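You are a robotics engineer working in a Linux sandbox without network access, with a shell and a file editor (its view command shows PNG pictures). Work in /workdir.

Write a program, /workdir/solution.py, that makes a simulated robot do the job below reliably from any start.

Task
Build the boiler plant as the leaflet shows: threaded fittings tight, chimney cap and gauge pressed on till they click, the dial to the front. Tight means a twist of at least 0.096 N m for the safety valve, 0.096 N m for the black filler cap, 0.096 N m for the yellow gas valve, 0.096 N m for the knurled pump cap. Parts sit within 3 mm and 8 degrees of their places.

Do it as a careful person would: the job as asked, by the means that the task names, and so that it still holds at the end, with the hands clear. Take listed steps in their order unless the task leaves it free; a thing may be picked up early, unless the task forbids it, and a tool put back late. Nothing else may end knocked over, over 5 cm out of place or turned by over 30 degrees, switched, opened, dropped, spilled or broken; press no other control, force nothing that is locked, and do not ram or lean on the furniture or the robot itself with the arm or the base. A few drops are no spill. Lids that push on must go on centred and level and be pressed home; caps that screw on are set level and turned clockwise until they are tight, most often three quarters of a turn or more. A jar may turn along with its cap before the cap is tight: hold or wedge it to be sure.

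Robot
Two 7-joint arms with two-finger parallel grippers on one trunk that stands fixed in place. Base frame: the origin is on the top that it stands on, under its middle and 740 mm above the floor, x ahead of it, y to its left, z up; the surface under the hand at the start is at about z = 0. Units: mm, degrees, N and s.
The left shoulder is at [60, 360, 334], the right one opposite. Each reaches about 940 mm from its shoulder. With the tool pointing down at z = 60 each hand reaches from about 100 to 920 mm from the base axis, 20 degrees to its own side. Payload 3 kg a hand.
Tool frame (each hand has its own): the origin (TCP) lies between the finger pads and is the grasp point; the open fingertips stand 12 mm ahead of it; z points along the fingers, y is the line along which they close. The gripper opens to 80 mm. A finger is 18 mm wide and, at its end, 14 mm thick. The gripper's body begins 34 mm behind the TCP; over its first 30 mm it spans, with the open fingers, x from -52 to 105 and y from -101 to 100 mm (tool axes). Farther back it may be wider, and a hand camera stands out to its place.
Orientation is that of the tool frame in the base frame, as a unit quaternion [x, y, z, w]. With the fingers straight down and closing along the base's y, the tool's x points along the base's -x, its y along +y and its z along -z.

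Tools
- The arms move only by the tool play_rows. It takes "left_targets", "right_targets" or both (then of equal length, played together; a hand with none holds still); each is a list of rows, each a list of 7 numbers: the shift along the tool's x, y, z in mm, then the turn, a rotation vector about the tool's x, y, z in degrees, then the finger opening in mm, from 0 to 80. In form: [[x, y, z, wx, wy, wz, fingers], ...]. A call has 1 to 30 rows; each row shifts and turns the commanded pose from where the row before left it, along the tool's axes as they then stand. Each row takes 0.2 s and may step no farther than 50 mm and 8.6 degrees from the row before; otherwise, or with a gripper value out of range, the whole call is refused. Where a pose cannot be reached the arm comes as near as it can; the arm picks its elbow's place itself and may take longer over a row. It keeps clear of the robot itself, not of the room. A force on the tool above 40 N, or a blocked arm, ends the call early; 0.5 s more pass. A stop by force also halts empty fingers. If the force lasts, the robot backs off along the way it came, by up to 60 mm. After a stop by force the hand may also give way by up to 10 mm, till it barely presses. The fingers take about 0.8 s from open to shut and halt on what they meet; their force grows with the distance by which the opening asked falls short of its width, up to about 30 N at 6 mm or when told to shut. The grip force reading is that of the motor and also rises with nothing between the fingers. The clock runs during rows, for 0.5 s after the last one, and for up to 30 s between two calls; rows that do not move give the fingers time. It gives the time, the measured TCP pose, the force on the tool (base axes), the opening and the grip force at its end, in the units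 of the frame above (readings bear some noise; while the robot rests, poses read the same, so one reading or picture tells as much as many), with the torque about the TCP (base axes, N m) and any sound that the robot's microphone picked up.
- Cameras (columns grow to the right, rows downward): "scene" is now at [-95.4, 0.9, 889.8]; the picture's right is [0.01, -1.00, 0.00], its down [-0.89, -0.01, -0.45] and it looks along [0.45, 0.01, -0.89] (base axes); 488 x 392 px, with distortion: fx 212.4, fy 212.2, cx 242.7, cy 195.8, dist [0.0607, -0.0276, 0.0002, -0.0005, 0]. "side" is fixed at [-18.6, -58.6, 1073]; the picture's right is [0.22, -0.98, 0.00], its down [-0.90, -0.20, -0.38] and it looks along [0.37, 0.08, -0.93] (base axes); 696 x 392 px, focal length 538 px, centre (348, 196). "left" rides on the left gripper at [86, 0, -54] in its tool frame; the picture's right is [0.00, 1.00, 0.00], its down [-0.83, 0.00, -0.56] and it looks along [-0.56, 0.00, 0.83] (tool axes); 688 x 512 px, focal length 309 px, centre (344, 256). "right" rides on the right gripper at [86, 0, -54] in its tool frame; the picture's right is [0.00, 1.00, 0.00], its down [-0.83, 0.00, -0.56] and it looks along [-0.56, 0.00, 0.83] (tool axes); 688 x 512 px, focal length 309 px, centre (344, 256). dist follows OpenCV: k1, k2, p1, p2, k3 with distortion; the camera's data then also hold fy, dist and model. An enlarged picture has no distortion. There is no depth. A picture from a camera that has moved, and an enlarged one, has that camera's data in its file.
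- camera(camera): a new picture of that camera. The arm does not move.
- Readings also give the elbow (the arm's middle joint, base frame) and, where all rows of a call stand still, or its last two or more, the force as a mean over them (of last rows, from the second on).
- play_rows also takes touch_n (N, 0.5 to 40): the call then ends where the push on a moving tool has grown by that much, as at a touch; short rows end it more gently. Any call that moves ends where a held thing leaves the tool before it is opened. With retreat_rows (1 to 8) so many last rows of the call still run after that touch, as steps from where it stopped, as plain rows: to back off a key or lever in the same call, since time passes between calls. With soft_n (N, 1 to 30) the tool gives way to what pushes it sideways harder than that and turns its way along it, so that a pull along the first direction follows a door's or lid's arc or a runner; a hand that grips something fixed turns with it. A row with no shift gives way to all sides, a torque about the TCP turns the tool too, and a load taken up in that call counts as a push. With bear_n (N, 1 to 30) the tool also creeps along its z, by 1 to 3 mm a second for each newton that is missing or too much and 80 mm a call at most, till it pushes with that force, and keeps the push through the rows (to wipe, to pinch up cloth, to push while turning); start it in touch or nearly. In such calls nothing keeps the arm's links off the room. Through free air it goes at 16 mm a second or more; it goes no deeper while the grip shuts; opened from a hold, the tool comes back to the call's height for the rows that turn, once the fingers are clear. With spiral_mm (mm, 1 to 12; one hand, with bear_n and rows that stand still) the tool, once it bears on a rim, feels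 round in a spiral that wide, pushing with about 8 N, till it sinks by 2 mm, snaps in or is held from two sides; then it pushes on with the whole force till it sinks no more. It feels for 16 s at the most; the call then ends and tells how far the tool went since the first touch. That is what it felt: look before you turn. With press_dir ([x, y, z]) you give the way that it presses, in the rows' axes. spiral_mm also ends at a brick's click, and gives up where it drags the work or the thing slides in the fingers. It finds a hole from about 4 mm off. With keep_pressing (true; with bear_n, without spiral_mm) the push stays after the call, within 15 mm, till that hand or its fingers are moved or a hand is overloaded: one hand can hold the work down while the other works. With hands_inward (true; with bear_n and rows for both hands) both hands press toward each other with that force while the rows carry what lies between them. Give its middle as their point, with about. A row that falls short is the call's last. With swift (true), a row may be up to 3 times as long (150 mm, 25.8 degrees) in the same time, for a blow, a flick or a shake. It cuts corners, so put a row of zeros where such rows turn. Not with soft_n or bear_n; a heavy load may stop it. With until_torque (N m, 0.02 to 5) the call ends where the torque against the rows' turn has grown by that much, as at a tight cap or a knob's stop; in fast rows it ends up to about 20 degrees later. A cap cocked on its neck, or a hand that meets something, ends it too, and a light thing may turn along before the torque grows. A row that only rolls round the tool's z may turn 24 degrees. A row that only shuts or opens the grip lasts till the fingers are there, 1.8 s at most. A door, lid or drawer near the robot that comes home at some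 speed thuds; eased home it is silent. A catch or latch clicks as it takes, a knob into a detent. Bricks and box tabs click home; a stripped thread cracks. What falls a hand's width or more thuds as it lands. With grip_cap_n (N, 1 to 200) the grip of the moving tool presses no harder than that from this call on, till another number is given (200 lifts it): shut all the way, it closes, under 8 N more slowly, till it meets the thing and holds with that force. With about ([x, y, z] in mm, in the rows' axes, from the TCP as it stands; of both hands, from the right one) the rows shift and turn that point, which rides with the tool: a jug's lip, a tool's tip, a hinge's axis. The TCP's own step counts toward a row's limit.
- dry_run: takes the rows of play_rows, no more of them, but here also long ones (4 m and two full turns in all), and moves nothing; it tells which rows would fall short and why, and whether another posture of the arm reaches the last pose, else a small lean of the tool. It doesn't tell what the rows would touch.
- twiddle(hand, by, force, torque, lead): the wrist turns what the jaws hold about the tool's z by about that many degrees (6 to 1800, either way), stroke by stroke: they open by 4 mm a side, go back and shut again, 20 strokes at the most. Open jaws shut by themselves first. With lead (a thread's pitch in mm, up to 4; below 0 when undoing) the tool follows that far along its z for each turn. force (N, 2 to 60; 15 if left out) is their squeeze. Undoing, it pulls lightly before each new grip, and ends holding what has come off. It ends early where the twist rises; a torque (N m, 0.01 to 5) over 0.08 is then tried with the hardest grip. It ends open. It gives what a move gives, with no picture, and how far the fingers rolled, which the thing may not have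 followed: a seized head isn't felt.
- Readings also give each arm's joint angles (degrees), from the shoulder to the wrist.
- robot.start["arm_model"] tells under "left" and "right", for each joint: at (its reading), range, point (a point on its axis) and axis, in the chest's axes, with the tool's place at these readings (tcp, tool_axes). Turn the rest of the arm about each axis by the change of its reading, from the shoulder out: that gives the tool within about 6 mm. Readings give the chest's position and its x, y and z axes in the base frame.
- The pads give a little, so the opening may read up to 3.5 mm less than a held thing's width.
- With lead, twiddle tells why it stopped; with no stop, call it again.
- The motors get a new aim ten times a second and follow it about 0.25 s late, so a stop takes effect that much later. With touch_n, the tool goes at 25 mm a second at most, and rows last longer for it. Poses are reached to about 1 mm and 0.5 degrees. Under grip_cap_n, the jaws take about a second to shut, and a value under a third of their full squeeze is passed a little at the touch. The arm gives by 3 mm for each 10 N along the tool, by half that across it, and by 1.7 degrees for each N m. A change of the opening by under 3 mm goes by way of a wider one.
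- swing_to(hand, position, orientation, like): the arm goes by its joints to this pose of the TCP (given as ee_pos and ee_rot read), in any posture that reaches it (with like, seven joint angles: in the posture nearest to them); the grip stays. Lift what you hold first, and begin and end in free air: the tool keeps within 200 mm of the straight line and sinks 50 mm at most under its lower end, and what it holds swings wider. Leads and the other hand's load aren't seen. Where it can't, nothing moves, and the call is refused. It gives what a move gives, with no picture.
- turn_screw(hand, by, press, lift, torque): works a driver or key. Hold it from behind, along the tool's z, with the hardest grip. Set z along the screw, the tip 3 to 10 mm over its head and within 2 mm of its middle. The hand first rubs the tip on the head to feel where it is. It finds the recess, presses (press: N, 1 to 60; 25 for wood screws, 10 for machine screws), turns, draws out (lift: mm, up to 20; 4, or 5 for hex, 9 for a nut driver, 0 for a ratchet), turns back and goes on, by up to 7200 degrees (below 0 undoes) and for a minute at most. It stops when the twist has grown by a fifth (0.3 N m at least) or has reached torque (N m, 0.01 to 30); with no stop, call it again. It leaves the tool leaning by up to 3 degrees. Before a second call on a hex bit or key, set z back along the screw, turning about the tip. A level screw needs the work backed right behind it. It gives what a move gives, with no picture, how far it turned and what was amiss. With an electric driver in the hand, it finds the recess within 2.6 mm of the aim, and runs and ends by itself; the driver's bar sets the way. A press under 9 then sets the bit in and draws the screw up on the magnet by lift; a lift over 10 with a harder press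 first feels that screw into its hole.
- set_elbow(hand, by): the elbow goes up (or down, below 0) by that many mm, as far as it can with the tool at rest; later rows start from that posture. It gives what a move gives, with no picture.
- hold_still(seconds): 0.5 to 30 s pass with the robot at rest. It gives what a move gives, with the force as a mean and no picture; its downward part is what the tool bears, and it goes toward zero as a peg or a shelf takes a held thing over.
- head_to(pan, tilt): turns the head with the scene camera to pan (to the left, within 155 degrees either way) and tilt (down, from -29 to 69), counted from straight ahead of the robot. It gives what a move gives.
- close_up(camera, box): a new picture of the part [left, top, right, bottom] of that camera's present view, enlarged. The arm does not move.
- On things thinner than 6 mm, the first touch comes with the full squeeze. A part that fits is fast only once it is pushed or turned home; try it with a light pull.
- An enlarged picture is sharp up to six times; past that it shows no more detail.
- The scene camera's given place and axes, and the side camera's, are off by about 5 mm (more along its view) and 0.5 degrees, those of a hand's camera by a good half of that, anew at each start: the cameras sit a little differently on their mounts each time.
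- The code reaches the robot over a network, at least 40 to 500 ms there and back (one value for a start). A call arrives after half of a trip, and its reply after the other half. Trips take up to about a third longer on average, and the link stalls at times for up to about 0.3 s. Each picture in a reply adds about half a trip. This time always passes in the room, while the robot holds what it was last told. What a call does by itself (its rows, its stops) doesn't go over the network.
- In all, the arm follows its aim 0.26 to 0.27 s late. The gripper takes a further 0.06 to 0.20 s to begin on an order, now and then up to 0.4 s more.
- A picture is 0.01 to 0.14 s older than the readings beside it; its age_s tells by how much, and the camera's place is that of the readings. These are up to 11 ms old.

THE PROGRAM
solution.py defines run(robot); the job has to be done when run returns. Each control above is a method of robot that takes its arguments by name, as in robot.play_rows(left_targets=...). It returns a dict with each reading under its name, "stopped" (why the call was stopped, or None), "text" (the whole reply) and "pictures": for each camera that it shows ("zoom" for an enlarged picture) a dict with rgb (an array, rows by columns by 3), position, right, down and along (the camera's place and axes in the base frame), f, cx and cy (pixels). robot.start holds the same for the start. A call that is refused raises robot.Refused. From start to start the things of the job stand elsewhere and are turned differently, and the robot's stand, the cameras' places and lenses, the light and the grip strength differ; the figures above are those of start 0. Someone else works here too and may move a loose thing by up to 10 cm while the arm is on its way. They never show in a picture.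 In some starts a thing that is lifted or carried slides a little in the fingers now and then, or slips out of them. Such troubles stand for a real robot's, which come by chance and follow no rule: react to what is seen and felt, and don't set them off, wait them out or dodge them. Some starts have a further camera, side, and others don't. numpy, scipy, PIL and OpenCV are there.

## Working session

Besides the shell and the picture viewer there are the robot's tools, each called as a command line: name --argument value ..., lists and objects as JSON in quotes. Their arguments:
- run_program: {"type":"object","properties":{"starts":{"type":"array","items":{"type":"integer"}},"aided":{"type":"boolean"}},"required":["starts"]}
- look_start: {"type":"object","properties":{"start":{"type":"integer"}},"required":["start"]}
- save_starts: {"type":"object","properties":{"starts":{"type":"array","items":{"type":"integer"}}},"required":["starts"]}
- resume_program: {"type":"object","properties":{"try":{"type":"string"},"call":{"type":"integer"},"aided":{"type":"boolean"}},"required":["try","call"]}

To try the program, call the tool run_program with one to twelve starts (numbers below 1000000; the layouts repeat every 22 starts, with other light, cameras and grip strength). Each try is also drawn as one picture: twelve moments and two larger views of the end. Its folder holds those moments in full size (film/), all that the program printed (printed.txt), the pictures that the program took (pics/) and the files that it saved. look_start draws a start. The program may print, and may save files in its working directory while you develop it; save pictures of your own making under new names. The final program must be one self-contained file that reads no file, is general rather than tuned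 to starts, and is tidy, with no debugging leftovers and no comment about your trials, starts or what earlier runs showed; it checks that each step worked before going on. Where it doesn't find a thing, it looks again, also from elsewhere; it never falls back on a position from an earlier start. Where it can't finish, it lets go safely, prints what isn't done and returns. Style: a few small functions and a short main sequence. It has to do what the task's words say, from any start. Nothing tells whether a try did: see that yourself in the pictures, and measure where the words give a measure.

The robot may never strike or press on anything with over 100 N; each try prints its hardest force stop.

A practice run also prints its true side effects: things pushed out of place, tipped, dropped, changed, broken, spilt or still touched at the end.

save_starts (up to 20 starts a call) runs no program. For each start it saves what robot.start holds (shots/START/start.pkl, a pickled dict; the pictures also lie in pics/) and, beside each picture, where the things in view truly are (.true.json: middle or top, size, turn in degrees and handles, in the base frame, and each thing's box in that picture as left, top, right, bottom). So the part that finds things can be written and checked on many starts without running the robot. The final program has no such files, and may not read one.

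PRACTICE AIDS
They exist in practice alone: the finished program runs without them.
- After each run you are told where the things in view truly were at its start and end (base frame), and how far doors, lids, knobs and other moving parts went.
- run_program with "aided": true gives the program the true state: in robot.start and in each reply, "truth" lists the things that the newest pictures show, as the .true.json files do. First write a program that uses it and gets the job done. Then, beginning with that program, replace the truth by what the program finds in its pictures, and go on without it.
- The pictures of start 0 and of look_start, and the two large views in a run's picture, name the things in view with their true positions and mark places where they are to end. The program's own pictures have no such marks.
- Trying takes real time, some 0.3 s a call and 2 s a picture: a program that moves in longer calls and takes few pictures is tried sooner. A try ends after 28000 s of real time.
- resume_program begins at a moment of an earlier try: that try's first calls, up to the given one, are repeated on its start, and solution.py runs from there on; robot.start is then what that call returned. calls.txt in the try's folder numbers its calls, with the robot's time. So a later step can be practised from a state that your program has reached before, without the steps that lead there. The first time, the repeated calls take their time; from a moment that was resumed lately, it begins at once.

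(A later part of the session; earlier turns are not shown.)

run_program --starts '[1,3,4,5,6,7,8,9,10,15,18,19]'

```text
start 1: the program ran to its end; ended at 115 s after 55 calls; force stops 0; side effects: none; picture: runs/014_start1/film.png
truly, at the start (base frame, mm): boiler bedplate middle [380.0, -50.0, 7.0], turned -90.0 degrees; ceramic burner middle [328.0, 281.0, 34.0], turned -78.0 degrees; boiler saddle middle [367.0, 141.0, 33.0], turned -144.0 degrees; boiler saddle middle [244.0, -46.0, 23.0], turned -67.0 degrees; copper boiler middle [479.0, 272.0, 47.0], turned -78.0 degrees; steam dome middle [395.0, -204.0, 15.0], turned -169.0 degrees; black chimney middle [270.0, 141.0, 40.0], turned -78.0 degrees; red gas tank middle [227.0, 190.0, 41.0], turned 137.0 degrees; blue water tank middle [213.0, 283.0, 34.0], turned 8.0 degrees; hand pump middle [405.0, 302.0, 34.0], turned -78.0 degrees; wing valve middle [457.0, -176.0, 18.0], turned 162.0 degrees; pump ram middle [255.0, -171.0, 24.0], turned -46.0 degrees; yellow gas pipe middle [191.0, -183.0, 21.0], turned -132.0 degrees; white feed pipe middle [468.0, 42.0, 15.0], turned 59.0 degrees; blue water pipe middle [595.0, -392.0, 21.0], turned 91.0 degrees; safety valve middle [393.0, -503.0, 22.0], turned -12.0 degrees
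truly, at the end (base frame, mm): boiler bedplate middle [380.0, -50.0, 7.0], turned -90.0 degrees; ceramic burner middle [328.0, 281.0, 34.0], turned -78.0 degrees; boiler saddle middle [367.0, 141.0, 33.0], turned -144.0 degrees; boiler saddle middle [244.0, -46.0, 23.0], turned -67.0 degrees; copper boiler middle [479.0, 272.0, 47.0], turned -78.0 degrees; steam dome middle [395.0, -204.0, 15.0], turned -169.0 degrees; black chimney middle [270.0, 141.0, 40.0], turned -78.0 degrees; red gas tank middle [227.0, 190.0, 41.0], turned 137.0 degrees; blue water tank middle [213.0, 283.0, 34.0], turned 8.0 degrees; hand pump middle [405.0, 302.0, 34.0], turned -78.0 degrees; pump ram middle [255.0, -171.0, 24.0], turned -46.0 degrees; yellow gas pipe middle [191.0, -183.0, 21.0], turned -132.0 degrees; white feed pipe middle [468.0, 42.0, 15.0], turned 59.0 degrees; blue water pipe middle [595.0, -392.0, 21.0], turned 91.0 degrees; safety valve middle [393.0, -503.0, 22.0], turned -12.0 degrees; black filler cap middle [298.0, -374.0, 19.0], turned 167.0 degrees

start 3: the program ran to its end; ended at 132 s after 63 calls; force stops 0; side effects: none; picture: runs/014_start3/film.png
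truly, at the start (base frame, mm): boiler bedplate middle [380.0, -50.0, 7.0], turned -90.0 degrees; ceramic burner middle [295.0, 434.0, 26.0], turned 144.0 degrees; boiler saddle middle [194.0, 190.0, 23.0], turned 65.0 degrees; boiler saddle middle [138.0, 66.0, 23.0], turned -68.0 degrees; copper boiler middle [482.0, 316.0, 47.0], turned -77.0 degrees; steam dome middle [419.0, -523.0, 15.0], turned -149.0 degrees; black chimney middle [274.0, 154.0, 40.0], turned -80.0 degrees; red gas tank middle [215.0, -43.0, 31.0], turned 126.0 degrees; blue water tank middle [193.0, 264.0, 29.0], turned -135.0 degrees; hand pump middle [354.0, 263.0, 34.0], turned 83.0 degrees; wing valve middle [605.0, -411.0, 6.0], turned -47.0 degrees; pump ram middle [416.0, -262.0, 34.0], turned -175.0 degrees; yellow gas pipe middle [217.0, -130.0, 21.0], turned 141.0 degrees; white feed pipe middle [510.0, -308.0, 31.0], turned -122.0 degrees; blue water pipe middle [560.0, -462.0, 21.0], turned -157.0 degrees; safety valve middle [491.0, -490.0, 22.0], turned 66.0 degrees
truly, at the end (base frame, mm): boiler bedplate middle [380.0, -50.0, 7.0], turned -90.0 degrees; ceramic burner middle [295.0, 434.0, 26.0], turned 144.0 degrees; boiler saddle middle [194.0, 190.0, 23.0], turned 65.0 degrees; boiler saddle middle [138.0, 66.0, 23.0], turned -68.0 degrees; copper boiler middle [482.0, 316.0, 47.0], turned -77.0 degrees; steam dome middle [419.0, -523.0, 15.0], turned -149.0 degrees; black chimney middle [274.0, 154.0, 40.0], turned -80.0 degrees; red gas tank middle [215.0, -43.0, 31.0], turned 126.0 degrees; blue water tank middle [193.0, 264.0, 29.0], turned -135.0 degrees; hand pump middle [354.0, 263.0, 34.0], turned 83.0 degrees; wing valve middle [605.0, -411.0, 6.0], turned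 -47.0 degrees; pump ram middle [416.0, -262.0, 34.0], turned -175.0 degrees; yellow gas pipe middle [217.0, -130.0, 21.0], turned 141.0 degrees; white feed pipe middle [510.0, -308.0, 31.0], turned -122.0 degrees; blue water pipe middle [560.0, -462.0, 21.0], turned -157.0 degrees; safety valve middle [491.0, -490.0, 22.0], turned 66.0 degrees

start 4: the program ran to its end; ended at 121 s after 69 calls; force stops 0; side effects: none; picture: runs/014_start4/film.png
truly, at the start (base frame, mm): boiler bedplate middle [380.0, 0.0, 7.0], turned -90.0 degrees; ceramic burner middle [329.0, 340.0, 34.0], turned -81.0 degrees; boiler saddle middle [156.0, 96.0, 23.0], turned -125.0 degrees; boiler saddle middle [259.0, 18.0, 23.0], turned -16.0 degrees; copper boiler middle [479.0, 323.0, 47.0], turned -81.0 degrees; steam dome middle [174.0, -367.0, 15.0], turned 145.0 degrees; black chimney middle [245.0, 193.0, 40.0], turned -52.0 degrees; red gas tank middle [589.0, 293.0, 31.0], turned 67.0 degrees; blue water tank middle [417.0, 227.0, 34.0], turned -81.0 degrees; hand pump middle [162.0, 237.0, 27.0], turned -145.0 degrees; wing valve middle [566.0, -284.0, 10.0], turned -60.0 degrees; pump ram middle [411.0, -218.0, 34.0], turned 177.0 degrees; yellow gas pipe middle [304.0, -167.0, 21.0], turned -12.0 degrees; white feed pipe middle [502.0, -398.0, 31.0], turned -175.0 degrees; blue water pipe middle [339.0, -343.0, 31.0], turned 122.0 degrees; safety valve middle [293.0, -91.0, 30.0], turned 16.0 degrees
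truly, at the end (base frame, mm): boiler bedplate middle [380.0, 0.0, 7.0], turned -90.0 degrees; ceramic burner middle [329.0, 340.0, 34.0], turned -81.0 degrees; boiler saddle middle [156.0, 96.0, 23.0], turned -125.0 degrees; boiler saddle middle [259.0, 18.0, 23.0], turned -16.0 degrees; copper boiler middle [479.0, 323.0, 47.0], turned -81.0 degrees; steam dome middle [174.0, -367.0, 15.0], turned 145.0 degrees; black chimney middle [245.0, 193.0, 40.0], turned -52.0 degrees; red gas tank middle [589.0, 293.0, 31.0], turned 67.0 degrees; blue water tank middle [417.0, 227.0, 34.0], turned -81.0 degrees; hand pump middle [162.0, 237.0, 27.0], turned -145.0 degrees; wing valve middle [566.0, -284.0, 10.0], turned -60.0 degrees; pump ram middle [411.0, -218.0, 34.0], turned 177.0 degrees; yellow gas pipe middle [304.0, -167.0, 21.0], turned -12.0 degrees; white feed pipe middle [502.0, -398.0, 31.0], turned -175.0 degrees; blue water pipe middle [339.0, -343.0, 31.0], turned 122.0 degrees; safety valve middle [293.0, -91.0, 30.0], turned 16.0 degrees

start 5: the program ran to its end; ended at 101 s after 54 calls; force stops 0; side effects: none; picture: runs/014_start5/film.png
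truly, at the start (base frame, mm): boiler bedplate middle [321.0, 84.0, 7.0], turned -15.0 degrees; ceramic burner middle [328.0, 431.0, 34.0], turned -78.0 degrees; boiler saddle middle [185.0, 339.0, 10.0], turned -129.0 degrees; boiler saddle middle [412.0, 263.0, 23.0], turned -88.0 degrees; copper boiler middle [479.0, 422.0, 47.0], turned -78.0 degrees; steam dome middle [170.0, -158.0, 15.0], turned 170.0 degrees; black chimney middle [270.0, 291.0, 40.0], turned -78.0 degrees; red gas tank middle [167.0, 475.0, 36.0], turned 90.0 degrees; blue water tank middle [349.0, 298.0, 34.0], turned 68.0 degrees; hand pump middle [587.0, 414.0, 24.0], turned -102.0 degrees; pump ram middle [592.0, -186.0, 24.0], turned -91.0 degrees; yellow gas pipe middle [222.0, -18.0, 21.0], turned 95.0 degrees; white feed pipe middle [396.0, -258.0, 31.0], turned -80.0 degrees; blue water pipe middle [318.0, -185.0, 31.0], turned -168.0 degrees; safety valve middle [176.0, 130.0, 22.0], turned -34.0 degrees; black filler cap middle [288.0, -233.0, 20.0], turned -3.0 degrees
truly, at the end (base frame, mm): boiler bedplate middle [321.0, 84.0, 7.0], turned -15.0 degrees; ceramic burner middle [328.0, 431.0, 34.0], turned -78.0 degrees; boiler saddle middle [185.0, 339.0, 10.0], turned -129.0 degrees; boiler saddle middle [412.0, 263.0, 23.0], turned -88.0 degrees; copper boiler middle [479.0, 422.0, 47.0], turned -78.0 degrees; steam dome middle [170.0, -158.0, 15.0], turned 170.0 degrees; black chimney middle [270.0, 291.0, 40.0], turned -78.0 degrees; red gas tank middle [167.0, 475.0, 36.0], turned 90.0 degrees; blue water tank middle [349.0, 298.0, 34.0], turned 68.0 degrees; hand pump middle [587.0, 414.0, 24.0], turned -102.0 degrees; wing valve middle [466.0, 31.0, 10.0], turned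 4.0 degrees; pump ram middle [592.0, -186.0, 24.0], turned -91.0 degrees; yellow gas pipe middle [222.0, -18.0, 21.0], turned 95.0 degrees; white feed pipe middle [396.0, -258.0, 31.0], turned -80.0 degrees; blue water pipe middle [318.0, -185.0, 31.0], turned -168.0 degrees; safety valve middle [176.0, 130.0, 22.0], turned -34.0 degrees

start 6: the program ran to its end; ended at 110 s after 61 calls; force stops 0; side effects: none; picture: runs/014_start6/film.png
truly, at the start (base frame, mm): boiler bedplate middle [380.0, 50.0, 7.0], turned -90.0 degrees; ceramic burner middle [206.0, 320.0, 34.0], turned -139.0 degrees; boiler saddle middle [283.0, 498.0, 23.0], turned 45.0 degrees; boiler saddle middle [569.0, 369.0, 23.0], turned 0.0 degrees; copper boiler middle [473.0, 379.0, 47.0], turned -77.0 degrees; steam dome middle [389.0, -385.0, 20.0], turned 153.0 degrees; black chimney middle [268.0, 243.0, 40.0], turned -77.0 degrees; red gas tank middle [369.0, 254.0, 41.0], turned 115.0 degrees; blue water tank middle [246.0, 45.0, 24.0], turned 41.0 degrees; hand pump middle [345.0, 498.0, 31.0], turned 81.0 degrees; pump ram middle [163.0, -170.0, 24.0], turned -119.0 degrees; yellow gas pipe middle [310.0, 114.0, 13.0], turned 6.0 degrees; white feed pipe middle [481.0, 141.0, 16.0], turned -2.0 degrees; blue water pipe middle [295.0, -49.0, 16.0], turned -118.0 degrees; safety valve middle [177.0, -281.0, 22.0], turned -98.0 degrees; black filler cap middle [266.0, -225.0, 19.0], turned -36.0 degrees
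truly, at the end (base frame, mm): boiler bedplate middle [380.0, 50.0, 7.0], turned -90.0 degrees; ceramic burner middle [206.0, 320.0, 34.0], turned -139.0 degrees; boiler saddle middle [283.0, 498.0, 23.0], turned 45.0 degrees; boiler saddle middle [569.0, 369.0, 23.0], turned 0.0 degrees; copper boiler middle [473.0, 379.0, 47.0], turned -77.0 degrees; steam dome middle [389.0, -385.0, 20.0], turned 153.0 degrees; black chimney middle [268.0, 243.0, 40.0], turned -77.0 degrees; red gas tank middle [369.0, 254.0, 41.0], turned 115.0 degrees; blue water tank middle [246.0, 45.0, 24.0], turned 41.0 degrees; hand pump middle [345.0, 498.0, 31.0], turned 81.0 degrees; wing valve middle [199.0, -141.0, 10.0], turned 83.0 degrees; pump ram middle [163.0, -170.0, 24.0], turned -119.0 degrees; yellow gas pipe middle [310.0, 114.0, 13.0], turned 6.0 degrees; white feed pipe middle [481.0, 141.0, 16.0], turned -2.0 degrees; blue water pipe middle [295.0, -49.0, 16.0], turned -118.0 degrees; safety valve middle [177.0, -281.0, 22.0], turned -98.0 degrees

start 7: the program ran to its end; ended at 114 s after 56 calls; force stops 0; side effects: none; picture: runs/014_start7/film.png
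truly, at the start (base frame, mm): boiler bedplate middle [380.0, 50.0, 7.0], turned -90.0 degrees; ceramic burner middle [212.0, 488.0, 24.0], turned -172.0 degrees; boiler saddle middle [135.0, 137.0, 23.0], turned -147.0 degrees; boiler saddle middle [421.0, 500.0, 30.0], turned 17.0 degrees; copper boiler middle [461.0, 351.0, 47.0], turned -80.0 degrees; steam dome middle [441.0, -147.0, 25.0], turned 35.0 degrees; black chimney middle [270.0, 241.0, 40.0], turned -78.0 degrees; red gas tank middle [137.0, 242.0, 31.0], turned -176.0 degrees; blue water tank middle [198.0, 41.0, 24.0], turned -60.0 degrees; hand pump middle [346.0, 390.0, 34.0], turned -103.0 degrees; wing valve middle [262.0, -230.0, 20.0], turned -153.0 degrees; pump ram middle [376.0, -163.0, 34.0], turned 25.0 degrees; yellow gas pipe middle [611.0, -291.0, 7.0], turned 31.0 degrees; white feed pipe middle [486.0, -381.0, 21.0], turned -119.0 degrees; blue water pipe middle [213.0, -374.0, 21.0], turned 127.0 degrees; safety valve middle [251.0, 20.0, 8.0], turned 180.0 degrees
truly, at the end (base frame, mm): boiler bedplate middle [380.0, 50.0, 7.0], turned -90.0 degrees; ceramic burner middle [212.0, 488.0, 24.0], turned -172.0 degrees; boiler saddle middle [135.0, 137.0, 23.0], turned -147.0 degrees; boiler saddle middle [421.0, 500.0, 30.0], turned 17.0 degrees; copper boiler middle [461.0, 351.0, 47.0], turned -80.0 degrees; steam dome middle [441.0, -147.0, 25.0], turned 35.0 degrees; black chimney middle [270.0, 241.0, 40.0], turned -78.0 degrees; red gas tank middle [137.0, 242.0, 31.0], turned -176.0 degrees; blue water tank middle [198.0, 41.0, 24.0], turned -60.0 degrees; hand pump middle [346.0, 390.0, 34.0], turned -103.0 degrees; wing valve middle [262.0, -230.0, 20.0], turned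 -153.0 degrees; pump ram middle [376.0, -163.0, 34.0], turned 25.0 degrees; yellow gas pipe middle [611.0, -291.0, 7.0], turned 31.0 degrees; white feed pipe middle [486.0, -381.0, 21.0], turned -119.0 degrees; blue water pipe middle [213.0, -374.0, 21.0], turned 127.0 degrees; safety valve middle [251.0, 20.0, 8.0], turned 180.0 degrees

start 8: the program ran to its end; ended at 121 s after 54 calls; force stops 0; side effects: none; picture: runs/014_start8/film.png
truly, at the start (base frame, mm): boiler bedplate middle [380.0, -50.0, 7.0], turned -90.0 degrees; ceramic burner middle [328.0, 281.0, 34.0], turned -78.0 degrees; boiler saddle middle [200.0, 369.0, 28.0], turned 169.0 degrees; boiler saddle middle [175.0, 255.0, 28.0], turned 81.0 degrees; copper boiler middle [479.0, 272.0, 47.0], turned -78.0 degrees; steam dome middle [252.0, -128.0, 15.0], turned 167.0 degrees; black chimney middle [284.0, 114.0, 40.0], turned -79.0 degrees; red gas tank middle [183.0, 185.0, 35.0], turned 146.0 degrees; blue water tank middle [182.0, 40.0, 24.0], turned -124.0 degrees; hand pump middle [405.0, 302.0, 34.0], turned -78.0 degrees; wing valve middle [435.0, -180.0, 18.0], turned 12.0 degrees; pump ram middle [569.0, -395.0, 24.0], turned -96.0 degrees; yellow gas pipe middle [435.0, -321.0, 31.0], turned 60.0 degrees; white feed pipe middle [518.0, -423.0, 17.0], turned -40.0 degrees; blue water pipe middle [275.0, -523.0, 21.0], turned -17.0 degrees; safety valve middle [160.0, -213.0, 22.0], turned 127.0 degrees
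truly, at the end (base frame, mm): boiler bedplate middle [380.0, -50.0, 7.0], turned -90.0 degrees; ceramic burner middle [328.0, 281.0, 34.0], turned -78.0 degrees; boiler saddle middle [200.0, 369.0, 28.0], turned 169.0 degrees; boiler saddle middle [175.0, 255.0, 28.0], turned 81.0 degrees; copper boiler middle [479.0, 272.0, 47.0], turned -78.0 degrees; steam dome middle [252.0, -128.0, 15.0], turned 167.0 degrees; black chimney middle [284.0, 114.0, 40.0], turned -79.0 degrees; red gas tank middle [183.0, 185.0, 35.0], turned 146.0 degrees; blue water tank middle [182.0, 40.0, 24.0], turned -124.0 degrees; hand pump middle [405.0, 302.0, 34.0], turned -78.0 degrees; wing valve middle [435.0, -180.0, 18.0], turned 12.0 degrees; pump ram middle [569.0, -395.0, 24.0], turned -96.0 degrees; yellow gas pipe middle [435.0, -321.0, 31.0], turned 60.0 degrees; white feed pipe middle [518.0, -423.0, 17.0], turned -40.0 degrees; blue water pipe middle [275.0, -523.0, 21.0], turned -17.0 degrees; safety valve middle [160.0, -213.0, 22.0], turned 127.0 degrees

start 9: the program ran to its end; ended at 119 s after 63 calls; force stops 0; side effects: none; picture: runs/014_start9/film.png
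truly, at the start (base frame, mm): boiler bedplate middle [380.0, 150.0, 7.0], turned -90.0 degrees; ceramic burner middle [149.0, 553.0, 24.0], turned -104.0 degrees; boiler saddle middle [246.0, 190.0, 23.0], turned -18.0 degrees; boiler saddle middle [222.0, 350.0, 33.0], turned 100.0 degrees; copper boiler middle [479.0, 472.0, 47.0], turned -78.0 degrees; steam dome middle [208.0, 49.0, 15.0], turned -83.0 degrees; black chimney middle [300.0, 339.0, 40.0], turned 17.0 degrees; red gas tank middle [201.0, 310.0, 31.0], turned 45.0 degrees; blue water tank middle [580.0, 497.0, 24.0], turned -162.0 degrees; hand pump middle [309.0, 556.0, 34.0], turned -143.0 degrees; pump ram middle [144.0, -140.0, 24.0], turned -172.0 degrees; yellow gas pipe middle [381.0, -142.0, 31.0], turned -28.0 degrees; white feed pipe middle [488.0, -285.0, 21.0], turned 39.0 degrees; blue water pipe middle [572.0, -110.0, 21.0], turned 77.0 degrees; safety valve middle [461.0, 138.0, 30.0], turned -80.0 degrees; black filler cap middle [256.0, -179.0, 19.0], turned -162.0 degrees
truly, at the end (base frame, mm): boiler bedplate middle [380.0, 150.0, 7.0], turned -90.0 degrees; ceramic burner middle [149.0, 553.0, 24.0], turned -104.0 degrees; boiler saddle middle [246.0, 190.0, 23.0], turned -18.0 degrees; boiler saddle middle [222.0, 350.0, 33.0], turned 100.0 degrees; copper boiler middle [479.0, 472.0, 47.0], turned -78.0 degrees; steam dome middle [208.0, 49.0, 15.0], turned -83.0 degrees; black chimney middle [300.0, 339.0, 40.0], turned 17.0 degrees; red gas tank middle [201.0, 310.0, 31.0], turned 45.0 degrees; blue water tank middle [580.0, 497.0, 24.0], turned -162.0 degrees; hand pump middle [309.0, 556.0, 34.0], turned -143.0 degrees; pump ram middle [144.0, -140.0, 24.0],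 turned -172.0 degrees; yellow gas pipe middle [381.0, -142.0, 31.0], turned -28.0 degrees; white feed pipe middle [488.0, -285.0, 21.0], turned 39.0 degrees; blue water pipe middle [572.0, -110.0, 21.0], turned 77.0 degrees; safety valve middle [461.0, 138.0, 30.0], turned -80.0 degrees; black filler cap middle [256.0, -179.0, 19.0], turned -162.0 degrees

start 10: the program ran to its end; ended at 113 s after 56 calls; force stops 0; side effects: none; picture: runs/014_start10/film.png
truly, at the start (base frame, mm): boiler bedplate middle [380.0, 50.0, 7.0], turned -90.0 degrees; ceramic burner middle [328.0, 381.0, 34.0], turned -78.0 degrees; boiler saddle middle [201.0, 404.0, 33.0], turned 41.0 degrees; boiler saddle middle [203.0, 319.0, 31.0], turned -105.0 degrees; copper boiler middle [479.0, 372.0, 47.0], turned -78.0 degrees; steam dome middle [347.0, -413.0, 15.0], turned -23.0 degrees; black chimney middle [311.0, 218.0, 40.0], turned 59.0 degrees; red gas tank middle [150.0, 88.0, 31.0], turned 177.0 degrees; blue water tank middle [209.0, 167.0, 24.0], turned -146.0 degrees; hand pump middle [405.0, 402.0, 34.0], turned -78.0 degrees; wing valve middle [231.0, -5.0, 10.0], turned -52.0 degrees; pump ram middle [418.0, -415.0, 24.0], turned -19.0 degrees; yellow gas pipe middle [444.0, -206.0, 31.0], turned 98.0 degrees; white feed pipe middle [181.0, -262.0, 21.0], turned -86.0 degrees; blue water pipe middle [192.0, -333.0, 7.0], turned -138.0 degrees; safety valve middle [363.0, 70.0, 30.0], turned 137.0 degrees
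truly, at the end (base frame, mm): boiler bedplate middle [380.0, 50.0, 7.0], turned -90.0 degrees; ceramic burner middle [328.0, 381.0, 34.0], turned -78.0 degrees; boiler saddle middle [201.0, 404.0, 33.0], turned 41.0 degrees; boiler saddle middle [203.0, 319.0, 31.0], turned -105.0 degrees; copper boiler middle [479.0, 372.0, 47.0], turned -78.0 degrees; steam dome middle [347.0, -413.0, 15.0], turned -23.0 degrees; black chimney middle [311.0, 218.0, 40.0], turned 59.0 degrees; red gas tank middle [150.0, 88.0, 31.0], turned 177.0 degrees; blue water tank middle [209.0, 167.0, 24.0], turned -146.0 degrees; hand pump middle [405.0, 402.0, 34.0], turned -78.0 degrees; wing valve middle [231.0, -5.0, 10.0], turned -52.0 degrees; pump ram middle [418.0, -415.0, 24.0], turned -19.0 degrees; yellow gas pipe middle [444.0, -206.0, 31.0], turned 98.0 degrees; white feed pipe middle [181.0, -262.0, 21.0], turned -86.0 degrees; blue water pipe middle [192.0, -333.0, 7.0], turned -138.0 degrees; safety valve middle [363.0, 70.0, 30.0], turned 137.0 degrees

start 15: the program ran to its end; ended at 116 s after 63 calls; force stops 0; side effects: none; picture: runs/014_start15/film.png
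truly, at the start (base frame, mm): boiler bedplate middle [380.0, -50.0, 7.0], turned -90.0 degrees; ceramic burner middle [328.0, 281.0, 34.0], turned -78.0 degrees; boiler saddle middle [192.0, 251.0, 30.0], turned -103.0 degrees; boiler saddle middle [137.0, 117.0, 23.0], turned 71.0 degrees; copper boiler middle [479.0, 272.0, 47.0], turned -78.0 degrees; steam dome middle [429.0, -381.0, 25.0], turned -178.0 degrees; black chimney middle [270.0, 141.0, 40.0], turned -78.0 degrees; red gas tank middle [144.0, -55.0, 31.0], turned 170.0 degrees; blue water tank middle [200.0, 30.0, 24.0], turned 80.0 degrees; hand pump middle [405.0, 302.0, 34.0], turned -78.0 degrees; wing valve middle [389.0, -214.0, 10.0], turned 148.0 degrees; pump ram middle [270.0, -512.0, 24.0], turned -56.0 degrees; yellow gas pipe middle [290.0, -160.0, 12.0], turned 93.0 degrees; white feed pipe middle [493.0, -130.0, 21.0], turned -126.0 degrees; blue water pipe middle [411.0, -119.0, 29.0], turned -137.0 degrees; safety valve middle [182.0, -335.0, 12.0], turned -169.0 degrees
truly, at the end (base frame, mm): boiler bedplate middle [380.0, -50.0, 7.0], turned -90.0 degrees; ceramic burner middle [328.0, 281.0, 34.0], turned -78.0 degrees; boiler saddle middle [192.0, 251.0, 30.0], turned -103.0 degrees; boiler saddle middle [137.0, 117.0, 23.0], turned 71.0 degrees; copper boiler middle [479.0, 272.0, 47.0], turned -78.0 degrees; steam dome middle [429.0, -381.0, 25.0], turned -178.0 degrees; black chimney middle [270.0, 141.0, 40.0], turned -78.0 degrees; red gas tank middle [144.0, -55.0, 31.0], turned 170.0 degrees; blue water tank middle [200.0, 30.0, 24.0], turned 80.0 degrees; hand pump middle [405.0, 302.0, 34.0], turned -78.0 degrees; wing valve middle [389.0, -214.0, 10.0],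 turned 148.0 degrees; pump ram middle [270.0, -512.0, 24.0], turned -56.0 degrees; yellow gas pipe middle [290.0, -160.0, 12.0], turned 93.0 degrees; white feed pipe middle [493.0, -130.0, 21.0], turned -126.0 degrees; blue water pipe middle [411.0, -119.0, 29.0], turned -137.0 degrees; safety valve middle [182.0, -335.0, 12.0], turned -169.0 degrees

start 18: the program ran to its end; ended at 121 s after 53 calls; force stops 0; side effects: none; picture: runs/014_start18/film.png
truly, at the start (base frame, mm): boiler bedplate middle [331.0, 158.0, 7.0], turned 170.0 degrees; ceramic burner middle [328.0, 481.0, 34.0], turned -78.0 degrees; boiler saddle middle [142.0, 499.0, 23.0], turned -92.0 degrees; boiler saddle middle [251.0, 369.0, 33.0], turned 83.0 degrees; copper boiler middle [479.0, 472.0, 47.0], turned -78.0 degrees; steam dome middle [444.0, -188.0, 25.0], turned 133.0 degrees; black chimney middle [270.0, 341.0, 40.0], turned -78.0 degrees; red gas tank middle [338.0, 607.0, 31.0], turned 104.0 degrees; blue water tank middle [422.0, 373.0, 34.0], turned -78.0 degrees; hand pump middle [405.0, 502.0, 34.0], turned -78.0 degrees; wing valve middle [386.0, -6.0, 10.0], turned -43.0 degrees; pump ram middle [421.0, -254.0, 34.0], turned -54.0 degrees; yellow gas pipe middle [168.0, -217.0, 21.0], turned 14.0 degrees; white feed pipe middle [317.0, 271.0, 11.0], turned -2.0 degrees; blue water pipe middle [467.0, -317.0, 21.0], turned 13.0 degrees; safety valve middle [285.0, 128.0, 30.0], turned -101.0 degrees
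truly, at the end (base frame, mm): boiler bedplate middle [331.0, 158.0, 7.0], turned 170.0 degrees; ceramic burner middle [328.0, 481.0, 34.0], turned -78.0 degrees; boiler saddle middle [142.0, 499.0, 23.0], turned -92.0 degrees; boiler saddle middle [251.0, 369.0, 33.0], turned 83.0 degrees; copper boiler middle [479.0, 472.0, 47.0], turned -78.0 degrees; steam dome middle [444.0, -188.0, 25.0], turned 133.0 degrees; black chimney middle [270.0, 341.0, 40.0], turned -78.0 degrees; red gas tank middle [338.0, 607.0, 31.0], turned 104.0 degrees; blue water tank middle [422.0, 373.0, 34.0], turned -78.0 degrees; hand pump middle [405.0, 502.0, 34.0], turned -78.0 degrees; pump ram middle [421.0, -254.0, 34.0], turned -54.0 degrees; yellow gas pipe middle [168.0, -217.0, 21.0], turned 14.0 degrees; white feed pipe middle [317.0, 271.0, 11.0], turned -2.0 degrees; blue water pipe middle [467.0, -317.0, 21.0], turned 13.0 degrees; safety valve middle [285.0, 128.0, 30.0], turned -101.0 degrees; black filler cap middle [251.0, -192.0, 20.0], turned 152.0 degrees

start 19: the program ran to its end; ended at 122 s after 64 calls; force stops 0; side effects: none; picture: runs/014_start19/film.png
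truly, at the start (base frame, mm): boiler bedplate middle [339.0, -80.0, 7.0], turned 0.0 degrees; ceramic burner middle [313.0, 289.0, 34.0], turned -80.0 degrees; boiler saddle middle [179.0, 142.0, 23.0], turned -140.0 degrees; boiler saddle middle [313.0, 108.0, 29.0], turned -161.0 degrees; copper boiler middle [463.0, 274.0, 47.0], turned -80.0 degrees; steam dome middle [413.0, -381.0, 25.0], turned 175.0 degrees; black chimney middle [250.0, 151.0, 40.0], turned -80.0 degrees; red gas tank middle [220.0, 425.0, 31.0], turned 105.0 degrees; blue water tank middle [403.0, 96.0, 24.0], turned -159.0 degrees; hand pump middle [144.0, 235.0, 24.0], turned -135.0 degrees; wing valve middle [197.0, -301.0, 20.0], turned 124.0 degrees; pump ram middle [489.0, -191.0, 24.0], turned 160.0 degrees; yellow gas pipe middle [432.0, -201.0, 21.0], turned -164.0 degrees; white feed pipe middle [419.0, -127.0, 29.0], turned 133.0 degrees; blue water pipe middle [288.0, -521.0, 21.0], turned 178.0 degrees; safety valve middle [340.0, 32.0, 22.0], turned 92.0 degrees
truly, at the end (base frame, mm): boiler bedplate middle [339.0, -80.0, 7.0], turned 0.0 degrees; ceramic burner middle [313.0, 289.0, 34.0], turned -80.0 degrees; boiler saddle middle [179.0, 142.0, 23.0], turned -140.0 degrees; boiler saddle middle [313.0, 108.0, 29.0], turned -161.0 degrees; copper boiler middle [463.0, 274.0, 47.0], turned -80.0 degrees; steam dome middle [413.0, -381.0, 25.0], turned 175.0 degrees; black chimney middle [250.0, 151.0, 40.0], turned -80.0 degrees; red gas tank middle [220.0, 425.0, 31.0], turned 105.0 degrees; blue water tank middle [403.0, 96.0, 24.0], turned -159.0 degrees; hand pump middle [144.0, 235.0, 24.0], turned -135.0 degrees; wing valve middle [197.0, -301.0, 20.0],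 turned 124.0 degrees; pump ram middle [489.0, -191.0, 24.0], turned 160.0 degrees; yellow gas pipe middle [432.0, -201.0, 21.0], turned -164.0 degrees; white feed pipe middle [419.0, -127.0, 29.0], turned 133.0 degrees; blue water pipe middle [288.0, -521.0, 21.0], turned 178.0 degrees; safety valve middle [340.0, 32.0, 22.0], turned 92.0 degrees
```

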